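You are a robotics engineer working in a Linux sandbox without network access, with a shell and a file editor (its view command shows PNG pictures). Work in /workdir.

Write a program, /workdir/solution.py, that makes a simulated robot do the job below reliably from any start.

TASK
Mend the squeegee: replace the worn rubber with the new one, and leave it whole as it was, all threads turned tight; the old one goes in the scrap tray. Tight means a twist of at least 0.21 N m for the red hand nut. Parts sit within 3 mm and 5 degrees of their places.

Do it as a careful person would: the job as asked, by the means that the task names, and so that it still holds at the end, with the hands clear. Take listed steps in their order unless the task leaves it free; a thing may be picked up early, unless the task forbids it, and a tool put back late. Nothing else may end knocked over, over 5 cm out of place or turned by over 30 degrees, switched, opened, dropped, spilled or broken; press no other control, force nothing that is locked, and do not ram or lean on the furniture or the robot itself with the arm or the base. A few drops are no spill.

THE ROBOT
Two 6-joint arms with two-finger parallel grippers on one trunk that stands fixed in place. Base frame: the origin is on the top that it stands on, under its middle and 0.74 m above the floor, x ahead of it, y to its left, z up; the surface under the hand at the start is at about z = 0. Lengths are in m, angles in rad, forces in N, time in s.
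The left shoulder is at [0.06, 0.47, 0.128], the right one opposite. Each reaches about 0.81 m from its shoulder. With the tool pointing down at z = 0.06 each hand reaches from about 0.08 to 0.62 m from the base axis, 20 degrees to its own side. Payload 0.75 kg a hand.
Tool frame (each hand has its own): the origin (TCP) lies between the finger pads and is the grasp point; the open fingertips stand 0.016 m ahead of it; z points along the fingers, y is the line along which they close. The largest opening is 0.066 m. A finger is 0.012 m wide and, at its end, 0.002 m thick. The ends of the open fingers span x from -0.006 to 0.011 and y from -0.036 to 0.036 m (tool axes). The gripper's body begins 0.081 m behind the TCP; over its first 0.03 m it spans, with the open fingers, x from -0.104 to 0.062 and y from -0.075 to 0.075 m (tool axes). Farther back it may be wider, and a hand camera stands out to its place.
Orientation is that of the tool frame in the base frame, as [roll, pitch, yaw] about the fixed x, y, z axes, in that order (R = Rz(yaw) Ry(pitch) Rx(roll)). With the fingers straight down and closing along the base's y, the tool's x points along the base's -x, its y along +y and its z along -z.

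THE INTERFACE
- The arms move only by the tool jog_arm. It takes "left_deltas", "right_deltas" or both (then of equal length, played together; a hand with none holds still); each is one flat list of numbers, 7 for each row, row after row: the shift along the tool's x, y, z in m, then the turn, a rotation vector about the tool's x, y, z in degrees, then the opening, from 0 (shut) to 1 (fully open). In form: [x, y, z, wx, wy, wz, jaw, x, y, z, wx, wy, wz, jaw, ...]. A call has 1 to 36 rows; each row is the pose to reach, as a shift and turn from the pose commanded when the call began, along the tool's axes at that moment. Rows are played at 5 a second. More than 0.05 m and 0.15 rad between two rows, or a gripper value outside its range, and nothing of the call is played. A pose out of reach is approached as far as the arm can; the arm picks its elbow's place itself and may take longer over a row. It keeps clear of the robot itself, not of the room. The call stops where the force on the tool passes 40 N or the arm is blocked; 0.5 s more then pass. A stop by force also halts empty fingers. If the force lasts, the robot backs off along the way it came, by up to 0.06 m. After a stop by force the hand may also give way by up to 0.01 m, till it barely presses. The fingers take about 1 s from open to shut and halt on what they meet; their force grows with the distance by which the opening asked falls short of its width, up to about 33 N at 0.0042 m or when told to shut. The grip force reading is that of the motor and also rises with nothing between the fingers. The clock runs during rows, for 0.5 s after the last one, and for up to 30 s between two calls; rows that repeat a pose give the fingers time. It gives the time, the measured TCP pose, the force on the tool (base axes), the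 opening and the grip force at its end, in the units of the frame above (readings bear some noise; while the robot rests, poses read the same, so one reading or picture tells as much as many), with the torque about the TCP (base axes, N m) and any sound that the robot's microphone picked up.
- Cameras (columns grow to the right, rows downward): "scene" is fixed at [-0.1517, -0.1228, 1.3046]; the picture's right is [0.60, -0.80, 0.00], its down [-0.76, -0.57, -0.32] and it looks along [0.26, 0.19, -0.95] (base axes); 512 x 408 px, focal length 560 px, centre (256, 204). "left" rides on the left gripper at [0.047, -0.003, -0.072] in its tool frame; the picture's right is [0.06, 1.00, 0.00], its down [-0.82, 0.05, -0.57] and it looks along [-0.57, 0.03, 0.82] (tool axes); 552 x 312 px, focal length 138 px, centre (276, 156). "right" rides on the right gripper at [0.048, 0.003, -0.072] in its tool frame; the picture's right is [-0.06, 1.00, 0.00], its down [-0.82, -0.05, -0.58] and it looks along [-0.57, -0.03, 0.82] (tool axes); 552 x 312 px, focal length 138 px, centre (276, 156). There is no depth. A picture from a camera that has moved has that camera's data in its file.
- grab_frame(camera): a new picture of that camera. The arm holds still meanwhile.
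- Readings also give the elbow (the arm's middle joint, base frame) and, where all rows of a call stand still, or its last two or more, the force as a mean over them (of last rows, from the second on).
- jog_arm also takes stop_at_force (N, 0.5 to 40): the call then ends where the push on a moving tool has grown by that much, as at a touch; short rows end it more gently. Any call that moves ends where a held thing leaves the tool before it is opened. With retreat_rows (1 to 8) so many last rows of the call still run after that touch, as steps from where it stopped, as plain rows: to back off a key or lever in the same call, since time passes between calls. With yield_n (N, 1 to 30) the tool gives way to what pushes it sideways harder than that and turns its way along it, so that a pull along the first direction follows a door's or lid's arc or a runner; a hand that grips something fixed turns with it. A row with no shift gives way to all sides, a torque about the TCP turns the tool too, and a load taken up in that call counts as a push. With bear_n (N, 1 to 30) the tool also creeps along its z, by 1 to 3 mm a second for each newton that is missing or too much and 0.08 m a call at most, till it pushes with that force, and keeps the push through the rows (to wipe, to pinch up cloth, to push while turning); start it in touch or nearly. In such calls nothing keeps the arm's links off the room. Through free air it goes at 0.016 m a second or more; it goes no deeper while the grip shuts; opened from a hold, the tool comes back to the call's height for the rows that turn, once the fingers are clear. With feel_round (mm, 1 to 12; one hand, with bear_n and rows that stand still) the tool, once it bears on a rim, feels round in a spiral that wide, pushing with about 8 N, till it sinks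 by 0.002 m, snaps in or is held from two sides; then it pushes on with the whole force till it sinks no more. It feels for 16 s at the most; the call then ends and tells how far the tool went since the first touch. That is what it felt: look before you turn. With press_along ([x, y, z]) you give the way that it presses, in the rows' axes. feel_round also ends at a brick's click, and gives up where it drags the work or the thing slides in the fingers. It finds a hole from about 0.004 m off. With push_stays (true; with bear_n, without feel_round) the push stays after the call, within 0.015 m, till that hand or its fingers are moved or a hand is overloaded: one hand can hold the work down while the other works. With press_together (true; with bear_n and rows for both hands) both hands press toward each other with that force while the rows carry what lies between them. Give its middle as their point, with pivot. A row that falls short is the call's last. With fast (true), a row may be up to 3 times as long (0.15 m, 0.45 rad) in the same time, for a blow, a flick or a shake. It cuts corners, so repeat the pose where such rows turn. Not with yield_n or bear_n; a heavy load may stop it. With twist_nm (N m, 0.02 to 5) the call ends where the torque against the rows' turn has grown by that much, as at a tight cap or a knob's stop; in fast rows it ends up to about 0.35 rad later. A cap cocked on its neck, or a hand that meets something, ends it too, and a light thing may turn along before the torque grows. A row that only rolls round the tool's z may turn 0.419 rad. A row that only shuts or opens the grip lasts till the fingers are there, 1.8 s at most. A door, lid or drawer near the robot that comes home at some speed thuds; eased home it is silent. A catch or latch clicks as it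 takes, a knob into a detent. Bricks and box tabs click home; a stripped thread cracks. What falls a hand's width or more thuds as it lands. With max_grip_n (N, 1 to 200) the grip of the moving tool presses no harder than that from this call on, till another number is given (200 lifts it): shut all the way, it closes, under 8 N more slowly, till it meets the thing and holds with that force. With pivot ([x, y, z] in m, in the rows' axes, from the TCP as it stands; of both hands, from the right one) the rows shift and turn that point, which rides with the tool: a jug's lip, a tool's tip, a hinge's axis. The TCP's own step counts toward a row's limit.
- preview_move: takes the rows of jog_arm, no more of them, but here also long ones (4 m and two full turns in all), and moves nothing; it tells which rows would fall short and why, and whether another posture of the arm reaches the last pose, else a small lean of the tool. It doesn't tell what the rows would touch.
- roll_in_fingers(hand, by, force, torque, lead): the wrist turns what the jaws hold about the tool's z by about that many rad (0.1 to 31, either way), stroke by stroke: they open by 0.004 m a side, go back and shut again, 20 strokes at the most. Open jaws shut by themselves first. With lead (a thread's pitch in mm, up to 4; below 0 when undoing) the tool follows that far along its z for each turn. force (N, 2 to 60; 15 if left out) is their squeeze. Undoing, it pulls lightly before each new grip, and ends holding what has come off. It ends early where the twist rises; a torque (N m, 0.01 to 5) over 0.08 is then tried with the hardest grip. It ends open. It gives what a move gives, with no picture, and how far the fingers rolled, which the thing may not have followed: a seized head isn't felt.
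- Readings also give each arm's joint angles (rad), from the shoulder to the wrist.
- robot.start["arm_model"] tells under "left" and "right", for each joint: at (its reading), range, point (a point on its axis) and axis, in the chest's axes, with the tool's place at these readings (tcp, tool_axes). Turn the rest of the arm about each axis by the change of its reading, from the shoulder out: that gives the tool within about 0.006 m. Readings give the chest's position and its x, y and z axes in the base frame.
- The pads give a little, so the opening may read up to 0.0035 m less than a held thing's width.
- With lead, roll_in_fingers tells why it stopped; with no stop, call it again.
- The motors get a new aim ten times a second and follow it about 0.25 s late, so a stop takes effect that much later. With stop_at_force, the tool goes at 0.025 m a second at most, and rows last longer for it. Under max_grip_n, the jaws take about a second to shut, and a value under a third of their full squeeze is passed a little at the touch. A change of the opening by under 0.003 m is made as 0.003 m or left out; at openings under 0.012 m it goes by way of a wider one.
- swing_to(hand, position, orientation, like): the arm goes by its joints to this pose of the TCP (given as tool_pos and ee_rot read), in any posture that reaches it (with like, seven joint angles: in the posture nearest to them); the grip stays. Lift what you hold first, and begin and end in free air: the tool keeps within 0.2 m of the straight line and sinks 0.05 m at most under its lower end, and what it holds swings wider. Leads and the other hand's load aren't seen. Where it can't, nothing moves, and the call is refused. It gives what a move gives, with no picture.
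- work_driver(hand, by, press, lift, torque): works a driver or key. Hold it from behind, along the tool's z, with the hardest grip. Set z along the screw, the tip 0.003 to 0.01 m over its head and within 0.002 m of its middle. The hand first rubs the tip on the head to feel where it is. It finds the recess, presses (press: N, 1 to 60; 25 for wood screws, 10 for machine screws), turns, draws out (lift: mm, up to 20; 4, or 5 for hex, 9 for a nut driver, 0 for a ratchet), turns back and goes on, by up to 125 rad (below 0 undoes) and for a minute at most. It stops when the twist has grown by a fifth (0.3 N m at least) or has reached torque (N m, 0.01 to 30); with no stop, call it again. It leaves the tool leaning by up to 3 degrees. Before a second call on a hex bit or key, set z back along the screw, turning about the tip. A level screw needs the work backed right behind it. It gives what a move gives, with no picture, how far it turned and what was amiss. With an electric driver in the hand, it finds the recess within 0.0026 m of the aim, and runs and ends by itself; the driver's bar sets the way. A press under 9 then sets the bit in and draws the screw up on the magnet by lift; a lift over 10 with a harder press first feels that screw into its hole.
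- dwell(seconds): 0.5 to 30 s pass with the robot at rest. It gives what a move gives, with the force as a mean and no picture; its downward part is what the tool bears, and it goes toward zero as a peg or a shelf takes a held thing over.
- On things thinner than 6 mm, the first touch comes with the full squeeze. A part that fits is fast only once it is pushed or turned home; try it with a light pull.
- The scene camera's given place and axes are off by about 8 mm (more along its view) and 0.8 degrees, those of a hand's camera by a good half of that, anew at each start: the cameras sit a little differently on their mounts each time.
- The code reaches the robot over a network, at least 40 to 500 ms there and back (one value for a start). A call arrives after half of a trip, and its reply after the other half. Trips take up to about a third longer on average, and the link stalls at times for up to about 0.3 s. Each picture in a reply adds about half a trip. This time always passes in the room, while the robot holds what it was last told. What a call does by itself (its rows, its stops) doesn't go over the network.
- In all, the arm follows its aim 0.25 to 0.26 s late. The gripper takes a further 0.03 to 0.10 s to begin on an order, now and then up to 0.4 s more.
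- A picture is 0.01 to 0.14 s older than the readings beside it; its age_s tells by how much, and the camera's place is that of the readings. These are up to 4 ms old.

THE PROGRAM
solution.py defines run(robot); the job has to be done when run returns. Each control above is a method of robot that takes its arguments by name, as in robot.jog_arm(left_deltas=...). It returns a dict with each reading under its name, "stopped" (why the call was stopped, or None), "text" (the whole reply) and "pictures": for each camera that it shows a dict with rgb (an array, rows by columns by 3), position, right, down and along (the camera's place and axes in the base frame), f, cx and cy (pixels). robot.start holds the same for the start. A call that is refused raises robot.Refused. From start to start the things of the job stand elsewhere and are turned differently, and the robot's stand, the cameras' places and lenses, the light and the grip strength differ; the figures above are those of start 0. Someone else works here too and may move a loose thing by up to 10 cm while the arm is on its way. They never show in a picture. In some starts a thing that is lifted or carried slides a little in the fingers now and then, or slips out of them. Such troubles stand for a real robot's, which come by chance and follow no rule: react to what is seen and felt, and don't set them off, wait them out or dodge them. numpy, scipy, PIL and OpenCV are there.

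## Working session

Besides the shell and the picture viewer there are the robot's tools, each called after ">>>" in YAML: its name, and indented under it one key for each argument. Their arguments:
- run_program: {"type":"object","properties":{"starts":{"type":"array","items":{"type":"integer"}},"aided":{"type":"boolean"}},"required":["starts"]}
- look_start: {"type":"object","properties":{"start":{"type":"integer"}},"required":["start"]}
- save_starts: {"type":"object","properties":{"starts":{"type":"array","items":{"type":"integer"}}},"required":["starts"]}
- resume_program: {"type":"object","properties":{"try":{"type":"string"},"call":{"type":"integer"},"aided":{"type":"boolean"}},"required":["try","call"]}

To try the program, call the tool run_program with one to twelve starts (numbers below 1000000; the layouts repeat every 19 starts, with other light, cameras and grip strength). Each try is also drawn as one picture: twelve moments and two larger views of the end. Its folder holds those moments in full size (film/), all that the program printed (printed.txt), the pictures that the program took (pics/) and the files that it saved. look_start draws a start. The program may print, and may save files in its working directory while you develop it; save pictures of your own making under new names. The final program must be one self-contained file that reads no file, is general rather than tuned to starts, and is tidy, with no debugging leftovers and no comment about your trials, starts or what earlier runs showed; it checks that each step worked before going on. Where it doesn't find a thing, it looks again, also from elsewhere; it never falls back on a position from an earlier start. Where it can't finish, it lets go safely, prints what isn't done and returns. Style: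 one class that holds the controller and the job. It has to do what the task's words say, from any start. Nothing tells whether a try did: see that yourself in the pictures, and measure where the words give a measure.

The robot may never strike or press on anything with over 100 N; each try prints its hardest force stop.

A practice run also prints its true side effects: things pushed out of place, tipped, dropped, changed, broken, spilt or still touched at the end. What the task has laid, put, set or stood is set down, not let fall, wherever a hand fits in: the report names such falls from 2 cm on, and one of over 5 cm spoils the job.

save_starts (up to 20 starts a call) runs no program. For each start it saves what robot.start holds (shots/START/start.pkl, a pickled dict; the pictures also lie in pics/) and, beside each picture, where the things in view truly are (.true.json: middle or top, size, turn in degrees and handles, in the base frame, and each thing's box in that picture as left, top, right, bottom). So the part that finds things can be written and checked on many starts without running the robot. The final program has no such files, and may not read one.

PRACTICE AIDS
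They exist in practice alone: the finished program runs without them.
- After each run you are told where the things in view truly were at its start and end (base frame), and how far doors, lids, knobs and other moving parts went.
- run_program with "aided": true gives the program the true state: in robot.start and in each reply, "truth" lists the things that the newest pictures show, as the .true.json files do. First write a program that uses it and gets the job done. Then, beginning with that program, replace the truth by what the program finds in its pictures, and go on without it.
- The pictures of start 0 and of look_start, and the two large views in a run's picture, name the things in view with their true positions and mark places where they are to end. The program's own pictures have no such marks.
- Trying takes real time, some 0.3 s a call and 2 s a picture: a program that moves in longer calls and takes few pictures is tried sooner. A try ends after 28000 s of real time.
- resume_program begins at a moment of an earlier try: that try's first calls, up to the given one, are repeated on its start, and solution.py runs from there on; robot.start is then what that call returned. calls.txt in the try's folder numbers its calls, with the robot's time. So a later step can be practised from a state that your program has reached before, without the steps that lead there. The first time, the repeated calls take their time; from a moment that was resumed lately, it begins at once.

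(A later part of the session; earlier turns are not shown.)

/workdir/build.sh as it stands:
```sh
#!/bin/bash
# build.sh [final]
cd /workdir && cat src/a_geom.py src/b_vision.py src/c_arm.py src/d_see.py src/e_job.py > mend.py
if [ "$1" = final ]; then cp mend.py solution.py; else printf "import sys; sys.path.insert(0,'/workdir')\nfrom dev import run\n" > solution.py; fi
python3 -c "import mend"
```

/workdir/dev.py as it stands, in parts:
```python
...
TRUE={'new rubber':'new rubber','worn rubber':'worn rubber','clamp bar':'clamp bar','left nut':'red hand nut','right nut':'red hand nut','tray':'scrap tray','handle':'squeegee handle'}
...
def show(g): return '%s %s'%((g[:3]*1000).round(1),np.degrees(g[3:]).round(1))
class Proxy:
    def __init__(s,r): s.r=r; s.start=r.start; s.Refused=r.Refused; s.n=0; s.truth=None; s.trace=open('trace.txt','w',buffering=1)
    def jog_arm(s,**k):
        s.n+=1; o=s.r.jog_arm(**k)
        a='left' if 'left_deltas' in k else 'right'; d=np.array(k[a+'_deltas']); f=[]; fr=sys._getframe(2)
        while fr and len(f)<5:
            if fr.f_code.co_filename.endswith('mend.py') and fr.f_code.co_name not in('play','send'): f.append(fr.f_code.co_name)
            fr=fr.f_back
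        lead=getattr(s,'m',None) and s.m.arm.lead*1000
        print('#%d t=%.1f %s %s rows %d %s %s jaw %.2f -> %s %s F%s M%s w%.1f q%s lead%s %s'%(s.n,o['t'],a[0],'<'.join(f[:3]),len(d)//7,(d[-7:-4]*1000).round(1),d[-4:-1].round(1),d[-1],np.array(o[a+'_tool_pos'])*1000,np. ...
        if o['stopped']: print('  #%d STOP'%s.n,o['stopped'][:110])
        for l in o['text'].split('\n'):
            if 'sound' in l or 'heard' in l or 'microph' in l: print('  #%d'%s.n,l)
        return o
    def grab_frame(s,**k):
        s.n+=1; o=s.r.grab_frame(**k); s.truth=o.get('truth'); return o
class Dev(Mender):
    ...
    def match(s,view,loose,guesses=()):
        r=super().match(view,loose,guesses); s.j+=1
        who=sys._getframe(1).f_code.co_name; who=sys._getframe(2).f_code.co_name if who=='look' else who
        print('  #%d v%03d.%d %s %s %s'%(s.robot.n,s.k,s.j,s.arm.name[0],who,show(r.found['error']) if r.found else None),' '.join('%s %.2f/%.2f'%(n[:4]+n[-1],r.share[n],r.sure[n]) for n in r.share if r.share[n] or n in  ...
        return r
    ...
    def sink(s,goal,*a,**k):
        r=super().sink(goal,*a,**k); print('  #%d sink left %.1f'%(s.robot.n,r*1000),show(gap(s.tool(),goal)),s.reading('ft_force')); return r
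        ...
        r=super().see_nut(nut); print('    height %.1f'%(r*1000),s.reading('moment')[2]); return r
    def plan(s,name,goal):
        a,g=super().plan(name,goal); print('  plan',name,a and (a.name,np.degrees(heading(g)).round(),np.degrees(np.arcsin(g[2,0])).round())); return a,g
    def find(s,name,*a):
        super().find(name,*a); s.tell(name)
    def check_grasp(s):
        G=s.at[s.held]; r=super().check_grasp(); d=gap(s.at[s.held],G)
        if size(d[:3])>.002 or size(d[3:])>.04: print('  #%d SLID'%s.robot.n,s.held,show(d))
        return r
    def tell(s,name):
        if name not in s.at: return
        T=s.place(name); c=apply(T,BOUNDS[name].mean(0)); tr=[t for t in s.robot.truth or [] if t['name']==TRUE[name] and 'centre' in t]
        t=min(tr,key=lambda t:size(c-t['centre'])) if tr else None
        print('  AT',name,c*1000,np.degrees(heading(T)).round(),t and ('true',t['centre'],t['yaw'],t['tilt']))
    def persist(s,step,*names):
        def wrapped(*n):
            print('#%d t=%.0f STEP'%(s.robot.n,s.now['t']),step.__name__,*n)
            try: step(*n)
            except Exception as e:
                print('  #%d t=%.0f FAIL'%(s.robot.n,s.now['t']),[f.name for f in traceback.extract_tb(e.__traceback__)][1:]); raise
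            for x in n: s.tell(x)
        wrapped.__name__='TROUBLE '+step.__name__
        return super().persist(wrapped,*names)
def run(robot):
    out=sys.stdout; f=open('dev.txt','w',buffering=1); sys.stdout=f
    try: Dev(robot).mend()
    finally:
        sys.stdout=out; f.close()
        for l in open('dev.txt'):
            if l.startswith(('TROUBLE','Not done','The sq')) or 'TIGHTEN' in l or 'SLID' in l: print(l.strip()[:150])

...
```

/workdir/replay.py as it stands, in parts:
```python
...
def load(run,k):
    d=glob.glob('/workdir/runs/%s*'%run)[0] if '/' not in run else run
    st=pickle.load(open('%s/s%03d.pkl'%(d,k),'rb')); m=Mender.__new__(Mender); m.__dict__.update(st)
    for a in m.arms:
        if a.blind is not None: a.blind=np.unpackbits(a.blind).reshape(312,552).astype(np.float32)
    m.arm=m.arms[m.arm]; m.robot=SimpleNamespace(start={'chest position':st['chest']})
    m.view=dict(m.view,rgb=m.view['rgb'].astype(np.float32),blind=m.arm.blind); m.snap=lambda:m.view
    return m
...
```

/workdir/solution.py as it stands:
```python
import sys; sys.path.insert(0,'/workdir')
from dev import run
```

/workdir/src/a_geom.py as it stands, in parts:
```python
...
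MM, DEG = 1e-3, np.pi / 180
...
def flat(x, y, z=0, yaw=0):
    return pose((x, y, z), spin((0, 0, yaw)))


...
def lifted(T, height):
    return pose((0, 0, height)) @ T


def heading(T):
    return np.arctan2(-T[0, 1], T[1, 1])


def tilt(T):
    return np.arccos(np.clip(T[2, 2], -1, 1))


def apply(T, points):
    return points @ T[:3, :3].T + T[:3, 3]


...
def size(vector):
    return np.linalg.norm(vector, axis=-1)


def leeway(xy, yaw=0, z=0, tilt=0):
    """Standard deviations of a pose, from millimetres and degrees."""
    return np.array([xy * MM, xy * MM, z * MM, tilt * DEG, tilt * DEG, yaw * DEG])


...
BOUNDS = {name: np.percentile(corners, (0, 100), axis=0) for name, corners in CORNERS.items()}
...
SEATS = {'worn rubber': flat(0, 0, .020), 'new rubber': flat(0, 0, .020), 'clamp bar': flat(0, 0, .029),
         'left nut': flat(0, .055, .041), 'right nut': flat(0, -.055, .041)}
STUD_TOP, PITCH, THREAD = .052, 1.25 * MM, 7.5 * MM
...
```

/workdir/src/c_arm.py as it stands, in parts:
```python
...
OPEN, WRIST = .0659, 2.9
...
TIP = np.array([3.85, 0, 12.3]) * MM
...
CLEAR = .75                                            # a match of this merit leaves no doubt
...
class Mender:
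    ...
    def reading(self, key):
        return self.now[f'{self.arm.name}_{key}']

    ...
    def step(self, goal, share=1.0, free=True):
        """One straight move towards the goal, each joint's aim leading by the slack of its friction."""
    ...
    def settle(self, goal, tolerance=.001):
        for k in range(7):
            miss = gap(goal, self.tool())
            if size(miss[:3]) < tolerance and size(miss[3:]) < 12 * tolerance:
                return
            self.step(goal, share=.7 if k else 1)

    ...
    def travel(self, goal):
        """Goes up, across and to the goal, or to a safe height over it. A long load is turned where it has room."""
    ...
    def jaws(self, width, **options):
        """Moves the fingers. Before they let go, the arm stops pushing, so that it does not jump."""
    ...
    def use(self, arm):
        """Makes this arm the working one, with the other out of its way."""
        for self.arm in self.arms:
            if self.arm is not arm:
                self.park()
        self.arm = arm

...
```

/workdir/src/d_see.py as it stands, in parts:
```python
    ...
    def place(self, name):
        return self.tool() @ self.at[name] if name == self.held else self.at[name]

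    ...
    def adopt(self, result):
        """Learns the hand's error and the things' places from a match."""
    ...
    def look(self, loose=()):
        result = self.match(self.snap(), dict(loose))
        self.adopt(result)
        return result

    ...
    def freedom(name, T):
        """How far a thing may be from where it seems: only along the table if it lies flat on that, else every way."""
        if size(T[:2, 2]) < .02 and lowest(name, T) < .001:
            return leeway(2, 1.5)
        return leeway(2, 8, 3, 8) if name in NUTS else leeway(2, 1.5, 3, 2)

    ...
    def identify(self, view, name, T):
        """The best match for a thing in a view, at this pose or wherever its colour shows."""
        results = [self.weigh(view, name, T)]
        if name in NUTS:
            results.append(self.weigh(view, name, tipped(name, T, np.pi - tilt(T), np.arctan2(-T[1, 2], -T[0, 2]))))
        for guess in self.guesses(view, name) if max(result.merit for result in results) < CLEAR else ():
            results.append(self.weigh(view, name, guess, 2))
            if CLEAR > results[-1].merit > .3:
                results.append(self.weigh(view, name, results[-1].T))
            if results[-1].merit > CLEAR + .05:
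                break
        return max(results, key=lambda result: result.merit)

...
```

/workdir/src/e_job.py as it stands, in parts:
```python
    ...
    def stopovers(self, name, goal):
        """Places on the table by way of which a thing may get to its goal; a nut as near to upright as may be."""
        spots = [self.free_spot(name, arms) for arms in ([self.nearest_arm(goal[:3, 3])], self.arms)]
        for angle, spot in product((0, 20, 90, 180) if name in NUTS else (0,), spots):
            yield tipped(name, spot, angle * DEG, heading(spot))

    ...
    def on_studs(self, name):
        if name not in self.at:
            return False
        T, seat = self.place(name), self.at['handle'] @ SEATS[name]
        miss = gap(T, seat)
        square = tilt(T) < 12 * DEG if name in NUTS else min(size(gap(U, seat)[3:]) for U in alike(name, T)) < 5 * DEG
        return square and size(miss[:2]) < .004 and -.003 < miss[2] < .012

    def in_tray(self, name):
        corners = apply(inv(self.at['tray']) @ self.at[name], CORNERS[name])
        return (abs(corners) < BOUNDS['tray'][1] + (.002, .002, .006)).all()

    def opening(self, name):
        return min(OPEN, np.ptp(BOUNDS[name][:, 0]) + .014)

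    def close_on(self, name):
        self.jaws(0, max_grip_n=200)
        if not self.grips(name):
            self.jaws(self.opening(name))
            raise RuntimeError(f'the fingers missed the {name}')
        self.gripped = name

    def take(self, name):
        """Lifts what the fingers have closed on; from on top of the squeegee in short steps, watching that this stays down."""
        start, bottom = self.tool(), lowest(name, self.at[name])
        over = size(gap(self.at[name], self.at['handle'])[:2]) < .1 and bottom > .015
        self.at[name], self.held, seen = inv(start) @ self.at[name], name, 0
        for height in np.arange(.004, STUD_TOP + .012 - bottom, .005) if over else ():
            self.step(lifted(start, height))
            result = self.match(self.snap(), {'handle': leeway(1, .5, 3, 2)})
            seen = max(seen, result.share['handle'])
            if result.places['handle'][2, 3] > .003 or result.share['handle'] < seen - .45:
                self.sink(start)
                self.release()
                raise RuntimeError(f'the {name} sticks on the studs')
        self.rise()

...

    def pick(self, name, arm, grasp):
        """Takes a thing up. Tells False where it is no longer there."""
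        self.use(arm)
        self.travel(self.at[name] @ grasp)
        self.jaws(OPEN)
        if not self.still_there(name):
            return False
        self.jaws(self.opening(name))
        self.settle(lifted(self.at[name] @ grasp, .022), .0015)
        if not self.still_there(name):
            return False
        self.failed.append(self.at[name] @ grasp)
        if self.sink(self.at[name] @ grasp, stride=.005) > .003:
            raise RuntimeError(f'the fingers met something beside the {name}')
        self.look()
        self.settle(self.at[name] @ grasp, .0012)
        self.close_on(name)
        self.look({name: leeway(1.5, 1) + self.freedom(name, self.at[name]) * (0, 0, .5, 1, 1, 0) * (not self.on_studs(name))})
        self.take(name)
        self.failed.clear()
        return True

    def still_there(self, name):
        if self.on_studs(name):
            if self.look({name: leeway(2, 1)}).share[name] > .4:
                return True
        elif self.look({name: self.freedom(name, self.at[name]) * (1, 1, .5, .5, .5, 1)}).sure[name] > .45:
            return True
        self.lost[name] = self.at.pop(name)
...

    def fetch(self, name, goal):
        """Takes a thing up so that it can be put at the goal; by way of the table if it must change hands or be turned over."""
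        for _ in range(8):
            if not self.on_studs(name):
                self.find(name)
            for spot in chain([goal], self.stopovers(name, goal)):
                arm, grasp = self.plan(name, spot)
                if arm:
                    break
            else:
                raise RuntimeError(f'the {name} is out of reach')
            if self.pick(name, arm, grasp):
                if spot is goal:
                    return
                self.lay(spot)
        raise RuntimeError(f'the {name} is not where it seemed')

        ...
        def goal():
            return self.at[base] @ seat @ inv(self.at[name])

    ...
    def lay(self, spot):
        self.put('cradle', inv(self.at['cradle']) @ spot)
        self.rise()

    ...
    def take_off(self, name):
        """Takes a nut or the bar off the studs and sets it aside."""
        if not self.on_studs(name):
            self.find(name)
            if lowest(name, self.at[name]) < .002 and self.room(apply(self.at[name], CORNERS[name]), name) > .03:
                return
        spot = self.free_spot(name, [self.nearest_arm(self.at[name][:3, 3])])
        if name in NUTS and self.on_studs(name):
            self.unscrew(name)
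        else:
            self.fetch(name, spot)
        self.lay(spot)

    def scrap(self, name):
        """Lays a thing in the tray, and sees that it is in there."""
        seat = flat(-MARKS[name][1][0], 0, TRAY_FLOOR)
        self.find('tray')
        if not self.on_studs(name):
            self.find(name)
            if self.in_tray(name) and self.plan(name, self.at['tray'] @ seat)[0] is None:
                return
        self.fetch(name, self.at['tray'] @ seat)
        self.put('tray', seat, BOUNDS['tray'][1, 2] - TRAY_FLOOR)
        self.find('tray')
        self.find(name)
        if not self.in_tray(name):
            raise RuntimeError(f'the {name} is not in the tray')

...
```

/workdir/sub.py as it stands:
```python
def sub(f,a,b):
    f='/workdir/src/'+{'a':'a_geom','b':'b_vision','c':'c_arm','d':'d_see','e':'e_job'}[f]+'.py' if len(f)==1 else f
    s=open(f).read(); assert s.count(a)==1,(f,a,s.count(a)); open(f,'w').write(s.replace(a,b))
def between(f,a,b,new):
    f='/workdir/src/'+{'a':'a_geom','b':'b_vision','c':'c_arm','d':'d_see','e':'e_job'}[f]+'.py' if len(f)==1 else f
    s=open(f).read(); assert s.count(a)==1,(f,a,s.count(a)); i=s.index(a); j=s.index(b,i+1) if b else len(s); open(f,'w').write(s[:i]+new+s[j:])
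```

```bash
cd /workdir && cat > tmp/e6.py <<'E'
from sub import *
sub('e','''        """Takes a nut or the bar off the studs and sets it aside."""
''','''        """Takes a nut or the bar off the studs and sets it aside."""
        self.booked.pop(name, None)
''')
sub('e',"if self.in_tray(name) and self.plan(name, self.at['tray'] @ seat)[0] is None:","if self.in_tray(name) and (self.failed or not self.plan(name, self.at['tray'] @ seat)[0]):")
between('e','    def pick(self','    def fetch(','''    def pick(self, name, arm, grasp):
        """Takes a thing up. Tells False where it is no longer there."""
        self.use(arm)
        self.travel(self.at[name] @ grasp)
        self.jaws(OPEN)
        if not self.still_there(name):
            return False
        self.jaws(self.opening(name))
        self.settle(lifted(self.at[name] @ grasp, .022), .0015)
        if not self.still_there(name):
            return False
        self.failed.append(self.at[name] @ grasp)
        if self.sink(self.at[name] @ grasp, stride=.005) > .003:
            raise RuntimeError(f'the fingers met something beside the {name}')
        self.look()
        self.settle(self.at[name] @ grasp, .0012)
        self.close_on(name)
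        self.still_there(name)
        self.take(name)
        self.failed.clear()
        return True

    def still_there(self, name):
        seated = self.on_studs(name)
        result = self.look({name: leeway(2, 1) if seated else self.freedom(name, self.at[name])})
        return result.share[name] > .4 if seated else result.sure[name] > .45

''')
sub('e','''            if self.pick(name, arm, grasp):
                if spot is goal:
                    return
                self.lay(spot)
''','''            if not self.pick(name, arm, grasp):
                self.lost[name] = self.at.pop(name)
            elif spot is goal:
                return
            else:
                self.lay(spot)
''')
sub('e','''        for height in np.arange(.004, STUD_TOP + .012 - bottom, .005) if over else ():
            self.step(lifted(start, height))
''','''        for height in np.arange(.009, STUD_TOP + .017 - bottom, .01) if over else ():
            self.step(lifted(start, height - .005))
            self.step(lifted(start, height))
''')
# dev
sub('/workdir/dev.py','''        s.n+=1; o=s.r.jog_arm(**k)
        a='left' if 'left_deltas' in k else 'right'; d=np.array(k[a+'_deltas']); f=[]; fr=sys._getframe(2)
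''','''        a='left' if 'left_deltas' in k else 'right'; d=np.array(k[a+'_deltas']); f=[]; fr=sys._getframe(2)
        s.n+=1; o=s.inject(a,d.reshape(-1,7)) or s.r.jog_arm(**k)
''')
sub('/workdir/dev.py','''    def grab_frame(s,**k):''','''    def inject(s,a,rows):
        m=getattr(s,'m',None)
        if not(m and m.held and CFG['slip'].get(m.held,0)) or CFG['count'].get(m.held,0)>=CFG['most']: return None
        d=np.diff(np.vstack([np.zeros(7),rows]),axis=0); h=CFG['slip'][m.held]*(.002+1.5*size(d[:,:3])+.1*DEG*size(d[:,3:6]))
        hit=np.flatnonzero(CFG['rng'].random(len(h))<h)
        if not len(hit): return None
        i=hit[0]; CFG['count'][m.held]=CFG['count'].get(m.held,0)+1
        r=np.vstack([rows[:i+2],[rows[min(i+1,len(rows)-1)]]*3]); r[i:,6]=min(1,(m.reading('width')+.012)/OPEN)
        s.r.jog_arm(**{a+'_deltas':[float(v) for v in r.ravel()]}); s.n+=1
        o=dict(s.r.jog_arm(**{a+'_deltas':[0.]*7*3})); o['stopped']='INJECTED slip'
        print('INJECT',m.held,'#%d'%s.n,'at',np.array(o[a+'_tool_pos'])*1000,'width',o[a+'_width'])
        return o
    def grab_frame(s,**k):''')
sub('/workdir/dev.py','class Proxy:',"CFG=dict(slip={},count={},most=2,rng=np.random.default_rng(0))\nclass Proxy:")
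sub('/workdir/dev.py',"""def run(robot):
""","""def run(robot):
    CFG['rng']=np.random.default_rng(int(abs(robot.start['pictures']['scene']['rgb'].astype(float).sum()))+CFG.get('seed',0)); CFG['count']={}
""")
sub('/workdir/dev.py',"""if l.startswith(('TROUBLE','Not done','The sq')) or 'TIGHTEN' in l or 'SLID' in l: print(l.strip()[:150])""","""if l.startswith(('TROUBLE','Not done','The sq')) and 'slipped' not in l: print(l.strip()[:110])
        print('injected',CFG['count'],'twists',[l.split()[5] for l in open('dev.txt') if 'TIGHTEN' in l],'slips',sum('slipped' in l for l in open('dev.txt')))""")
sub('/workdir/dev.py',"""        a,g=super().plan(name,goal); print('  plan',name,a and (a.name,np.degrees(heading(g)).round(),np.degrees(np.arcsin(g[2,0])).round())); return a,g""" if False else """    def plan(s,name,goal):
        a,g=super().plan(name,goal); print('  plan',name,a and (a.name,np.degrees(heading(g)).round(),np.degrees(np.arcsin(g[2,0])).round())); return a,g""",
"""    def plan(s,name,goal):
        t=time.time(); a,g=super().plan(name,goal); W=a and s.at[name]@g
        print('  plan',name,'to',goal[:3,3]*1000,'tilt %.0f'%(tilt(goal)/DEG),a and '%s tip %s yaw %.0f lean %.0f'%(a.name,apply(g,TIP)*1000,heading(W)/DEG,np.arcsin(W[2,0])/DEG),'%.1fs'%(time.time()-t)); return a,g
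    def identify(s,view,name,T):
        s.quiet=True; t=time.time(); r=super().identify(view,name,T); s.quiet=False
        print('  #%d v%03d %s identify %s merit %.2f (%.2f/%.2f) fits %d %.0fs'%(s.robot.n,s.k,s.arm.name[0],name,r.merit,r.share[name],r.sure[name],s.j,time.time()-t),s.versus(name,r.T)); return r
    def versus(s,name,T):
        c=apply(T,BOUNDS[name].mean(0)); tr=[t for t in s.robot.truth or [] if t['name']==TRUE[name] and 'centre' in t]
        t=min(tr,key=lambda t:size(c-t['centre'])) if tr else None
        return '%s yaw %.0f tilt %.0f'%(c*1000,heading(T)/DEG,tilt(T)/DEG)+(' | true %s yaw %.0f tilt %.0f'%(np.array(t['centre'])*1000,t['yaw']+90,t['tilt']) if t else '')""")
between('/workdir/dev.py','    def tell(s,name):','    def persist(','''    def tell(s,name):
        if name in s.at: print('  AT',name,s.versus(name,s.place(name)))
''')
sub('/workdir/dev.py',"""        who=sys._getframe(1)""","""        if getattr(s,'quiet',0): return r
        who=sys._getframe(1)""")
sub('/workdir/dev.py',"""[f.name for f in traceback.extract_tb(e.__traceback__)][1:]); raise""","""[f.name for f in traceback.extract_tb(e.__traceback__)][1:],'' if isinstance(e,RuntimeError) else traceback.format_exc()); s.quiet=False; raise""")
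E
python3 tmp/e6.py; ./build.sh; cat > tmp/t3.py <<'E'
from replay import *
import time
def D(run,k):
    m=load(run,k); m.__class__=Dev; m.robot.n=m.n; m.robot.truth=m.truth; m.k=k; m.j=0; m.failed=getattr(m,'failed',[]); return m
if __name__=='__main__':
  for run,k,name in [('023_start10',66,'worn rubber'),('023_start10',70,'worn rubber'),('023_start7',67,'worn rubber'),('023_start7',70,'worn rubber'),('023_start13',32,'left nut'),('023_start13',34,'left nut'),('026',3,'left nut'),('026',2,'left nut'),('026',1,'left nut')]:
    m=D(run,k); m.at.pop(name,None)
    r=m.identify(m.view,name,flat(.2,.6))
    if r.merit>.6:
        m.adopt(r); goal=m.at['tray']@flat(.012,0,.004) if 'rubber' in name else m.at['handle']@lifted(SEATS[name],.007)
        if 'rubber' in name: print(m.in_tray(name))
        for spot in chain([goal],m.stopovers(name,goal)):
            a,g=m.plan(name,spot)
            if a: break
E
python3 tmp/t3.py
```

```text
  #309 v066 l identify worn rubber merit 0.91 (0.97/0.96) fits 8 5s [241.1 231.9  35.2] yaw -16 tilt 0 | true [234. 225.  35.] yaw -16 tilt 0
False
  plan worn rubber to [213.8 314.6   4. ] tilt 0 left tip [-12.  -0.   2.] yaw -106 lean 0 0.1s
  #317 v070 l identify worn rubber merit 0.91 (0.97/0.96) fits 8 5s [241.  231.7  35.4] yaw -16 tilt 1 | true [234. 225.  35.] yaw -16 tilt 0
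False
  plan worn rubber to [213.7 314.5   4. ] tilt 0 left tip [-12.  -0.   2.] yaw -106 lean 1 0.1s
  #298 v067 l identify worn rubber merit 0.66 (0.81/0.51) fits 5 5s [194.6 145.2   4.5] yaw 176 tilt 0 | true [194. 146.   9.] yaw -3 tilt 180Traceback (most recent call last):
  File "/workdir/tmp/t3.py", line 10, in <module>
    m.adopt(r); goal=m.at['tray']@flat(.012,0,.004) if 'rubber' in name else m.at['handle']@lifted(SEATS[name],.007)
                     ~~~~^^^^^^^^
KeyError: 'tray'
```

```bash
cd /workdir && sed -i "s/    m=D(run,k); m.at.pop(name,None)/    m=D(run,k); m.at.pop(name,None); m.lost.pop(name,None)\n    if run.endswith('t7'): m.at.pop('tray',None); m.adopt(m.identify(m.view,'tray',flat(.2,.6)))/" tmp/t3.py && python3 tmp/t3.py
```

```text
  #309 v066 l identify worn rubber merit 0.91 (0.97/0.96) fits 8 6s [241.1 231.9  35.2] yaw -16 tilt 0 | true [234. 225.  35.] yaw -16 tilt 0
False
  plan worn rubber to [213.8 314.6   4. ] tilt 0 left tip [-12.  -0.   2.] yaw -106 lean 0 0.1s
  #317 v070 l identify worn rubber merit 0.91 (0.97/0.96) fits 8 5s [241.  231.7  35.4] yaw -16 tilt 1 | true [234. 225.  35.] yaw -16 tilt 0
False
  plan worn rubber to [213.7 314.5   4. ] tilt 0 left tip [-12.  -0.   2.] yaw -106 lean 1 0.1s
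  #298 v067 l identify tray merit 0.97 (0.97/0.97) fits 2 1s [205.  168.4  15. ] yaw 177 tilt 0 | true [205. 167.  15.] yaw -2 tilt 0
  #298 v067 l identify worn rubber merit 0.91 (0.98/0.96) fits 7 3s [194.2 148.3  10.1] yaw 176 tilt 0 | true [194. 146.   9.] yaw -3 tilt 180
True
  plan worn rubber to [192.9 169.    4. ] tilt 0 left tip [-12.  -0.   2.] yaw -94 lean -0 0.2s
  #305 v070 l identify tray merit 0.91 (0.92/0.90) fits 3 1s [205.2 166.2  15. ] yaw 177 tilt 0 | true [205. 167.  15.] yaw -2 tilt 0
  #305 v070 l identify worn rubber merit 0.89 (0.96/0.94) fits 9 2s [192.  146.1   5.4] yaw 177 tilt 2 | true [194. 146.   9.] yaw -3 tilt 180
True
  plan worn rubber to [193.2 167.1   4. ] tilt 0 None 1.6s
  plan worn rubber to [ 80. 200.   0.] tilt 0 None 1.6s
  plan worn rubber to [100.  60.   0.] tilt 0 None 1.6s
  #138 v032 l identify left nut merit 0.73 (0.84/0.73) fits 8 3s [286.4  62.8  53.9] yaw -1 tilt 165 | true [281.  62.  54.] yaw 128 tilt 49
  plan left nut to [287.   55.3  48. ] tilt 0 None 0.0s
  plan left nut to [200. 180.   0.] tilt 0 None 0.0s
  plan left nut to [100.  60.   0.] tilt 0 None 0.0s
  plan left nut to [196.2 180.    2.6] tilt 20 None 0.1s
  plan left nut to [96.2 60.   2.6] tilt 20 None 0.1s
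  plan left nut to [189.  180.   14.7] tilt 90 right tip [ 1.7  2.9 15.1] yaw -60 lean 24 6.2s
  #142 v034 l identify left nut merit 0.83 (0.90/0.89) fits 12 5s [285.2  61.4  61. ] yaw 92 tilt 55 | true [281.  62.  54.] yaw 128 tilt 49
  plan left nut to [287.1  55.2  48. ] tilt 0 left tip [1.9 0.  6. ] yaw -87 lean -35 0.8s
  #465 v003 r identify left nut merit 0.90 (0.92/0.88) fits 3 1s [ 280.8 -298.     8. ] yaw 0 tilt 0 | true [ 286. -301.    8.] yaw -28 tilt 0
  plan left nut to [279.4 -41.9  48. ] tilt 0 right tip [-3.8 -0.   5.7] yaw 0 lean -0 0.1s
  #463 v002 r identify left nut merit 0.92 (0.93/0.92) fits 3 1s [ 280.9 -298.2    8. ] yaw 0 tilt 0 | true [ 286. -301.    8.] yaw -28 tilt 0
  plan left nut to [279.7 -42.3  48. ] tilt 0 right tip [-3.8 -0.   5.7] yaw 0 lean -0 0.1s
  #461 v001 r identify left nut merit 0.81 (0.85/0.78) fits 3 1s [ 281.3 -298.4    8. ] yaw -0 tilt 0 | true [ 286. -301.    8.] yaw -28 tilt 0
  plan left nut to [279.6 -42.   48. ] tilt 0 right tip [-3.8 -0.   5.7] yaw -0 lean -0 0.1s
```

```bash
cd /workdir && python3 - <<'E'
from sub import *
sub('d','''            if results[-1].merit > CLEAR + .05:''','''            if results[-1].merit > CLEAR + .1:''')
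E
cat > stress.sh <<'E'
#!/bin/bash
# stress.sh nut bar rubber seed
cd /workdir && ./build.sh && cat > solution.py <<EOF
import sys; sys.path.insert(0,'/workdir')
from dev import run, CFG
CFG['slip']={'left nut':$1,'right nut':$1,'clamp bar':$2,'worn rubber':$3,'new rubber':$3}; CFG['seed']=$4
EOF
E
chmod +x stress.sh; ./stress.sh 1 1 1.5 0
```

```text
(no output)
```

>>> run_program:
  starts: [1,7]
  aided: true

```text
start 1: the program ran to its end; ended at 1039 s after 537 calls; force stops 0; side effects: none; picture: runs/028_start1/film.png
truly, at the start (base frame, m): new rubber middle [0.157, -0.292, 0.005], turned -34.0 degrees; clamp bar middle [0.23, -0.05, 0.035], turned -90.0 degrees; red hand nut middle [0.23, 0.005, 0.049], turned -90.0 degrees; red hand nut middle [0.23, -0.105, 0.049], turned -90.0 degrees; worn rubber middle [0.218, -0.05, 0.025], turned -90.0 degrees; scrap tray top [0.243, 0.225, 0.004], turned -84.0 degrees; squeegee handle middle [0.26, -0.05, 0.032], turned -90.0 degrees; leaflet middle [0.508, -0.135, 0.133], turned -100.0 degrees; scrap tray middle [0.243, 0.225, 0.015], turned -84.0 degrees; blue ink tub middle [0.68, -0.51, 0.04], turned -78.0 degrees
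truly, at the end (base frame, m): new rubber middle [0.185, -0.042, 0.015], turned -92.0 degrees; clamp bar middle [0.142, -0.072, 0.006], turned -93.0 degrees; red hand nut middle [0.095, 0.096, 0.008], turned -63.0 degrees; red hand nut middle [0.257, -0.226, 0.008], turned 129.0 degrees; worn rubber middle [0.243, 0.235, 0.009], turned -68.0 degrees; scrap tray top [0.245, 0.225, 0.004], turned -83.0 degrees; scrap tray middle [0.245, 0.225, 0.015], turned -83.0 degrees; leaflet middle [0.508, -0.135, 0.133], turned -100.0 degrees; squeegee handle middle [0.26, -0.05, 0.032], turned -90.0 degrees
TROUBLE take off clamp bar: INJECTED slip
TROUBLE scrap worn rubber: INJECTED slip
TROUBLE put on new rubber: the new rubber is out of reach
TROUBLE put on new rubber: the new rubber is out of reach
TROUBLE put on new rubber: the new rubber is out of reach
TROUBLE put on new rubber: the new rubber is out of reach
Not done: put on new rubber, put on clamp bar, put on left nut, put on right nut.
injected {'left nut': 2, 'right nut': 1, 'clamp bar': 1, 'worn rubber': 2, 'new rubber': 2} twists [] slips 6

start 7: the program ran to its end; ended at 1195 s after 620 calls; force stops 1, the hardest at 40 N; side effects: none; picture: runs/028_start7/film.png
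truly, at the start (base frame, m): new rubber middle [0.174, -0.112, 0.005], turned -84.0 degrees; clamp bar middle [0.28, -0.1, 0.035], turned -90.0 degrees; red hand nut middle [0.28, -0.045, 0.049], turned -90.0 degrees; red hand nut middle [0.28, -0.155, 0.049], turned -90.0 degrees; worn rubber middle [0.268, -0.1, 0.025], turned -90.0 degrees; scrap tray top [0.198, 0.174, 0.004], turned -95.0 degrees; squeegee handle middle [0.31, -0.1, 0.032], turned -90.0 degrees; leaflet middle [0.511, -0.057, 0.133], turned -100.0 degrees; scrap tray middle [0.198, 0.174, 0.015], turned -95.0 degrees
truly, at the end (base frame, m): new rubber middle [0.174, -0.112, 0.005], turned -84.0 degrees; clamp bar middle [0.098, -0.175, 0.006], turned -85.0 degrees; red hand nut middle [0.285, -0.299, 0.008], turned 66.0 degrees; red hand nut middle [0.184, -0.302, 0.008], turned 121.0 degrees; worn rubber middle [0.236, -0.097, 0.015], turned -90.0 degrees; scrap tray top [0.198, 0.174, 0.004], turned -95.0 degrees; scrap tray middle [0.198, 0.174, 0.015], turned -95.0 degrees; squeegee handle middle [0.311, -0.1, 0.032], turned -90.0 degrees; leaflet middle [0.511, -0.057, 0.133], turned -100.0 degrees
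TROUBLE scrap worn rubber: the fingers met something beside the worn rubber
TROUBLE scrap worn rubber: the fingers met something beside the worn rubber
TROUBLE scrap worn rubber: stopped in row 2 (left hand): the force on the tool passed its limit at 40 N (the r
TROUBLE scrap worn rubber: the fingers met something beside the worn rubber
TROUBLE scrap worn rubber: the fingers met something beside the worn rubber
Not done: scrap worn rubber, put on new rubber, put on clamp bar, put on left nut, put on right nut.
injected {'left nut': 1, 'right nut': 2, 'clamp bar': 1, 'worn rubber': 1} twists [] slips 5
```

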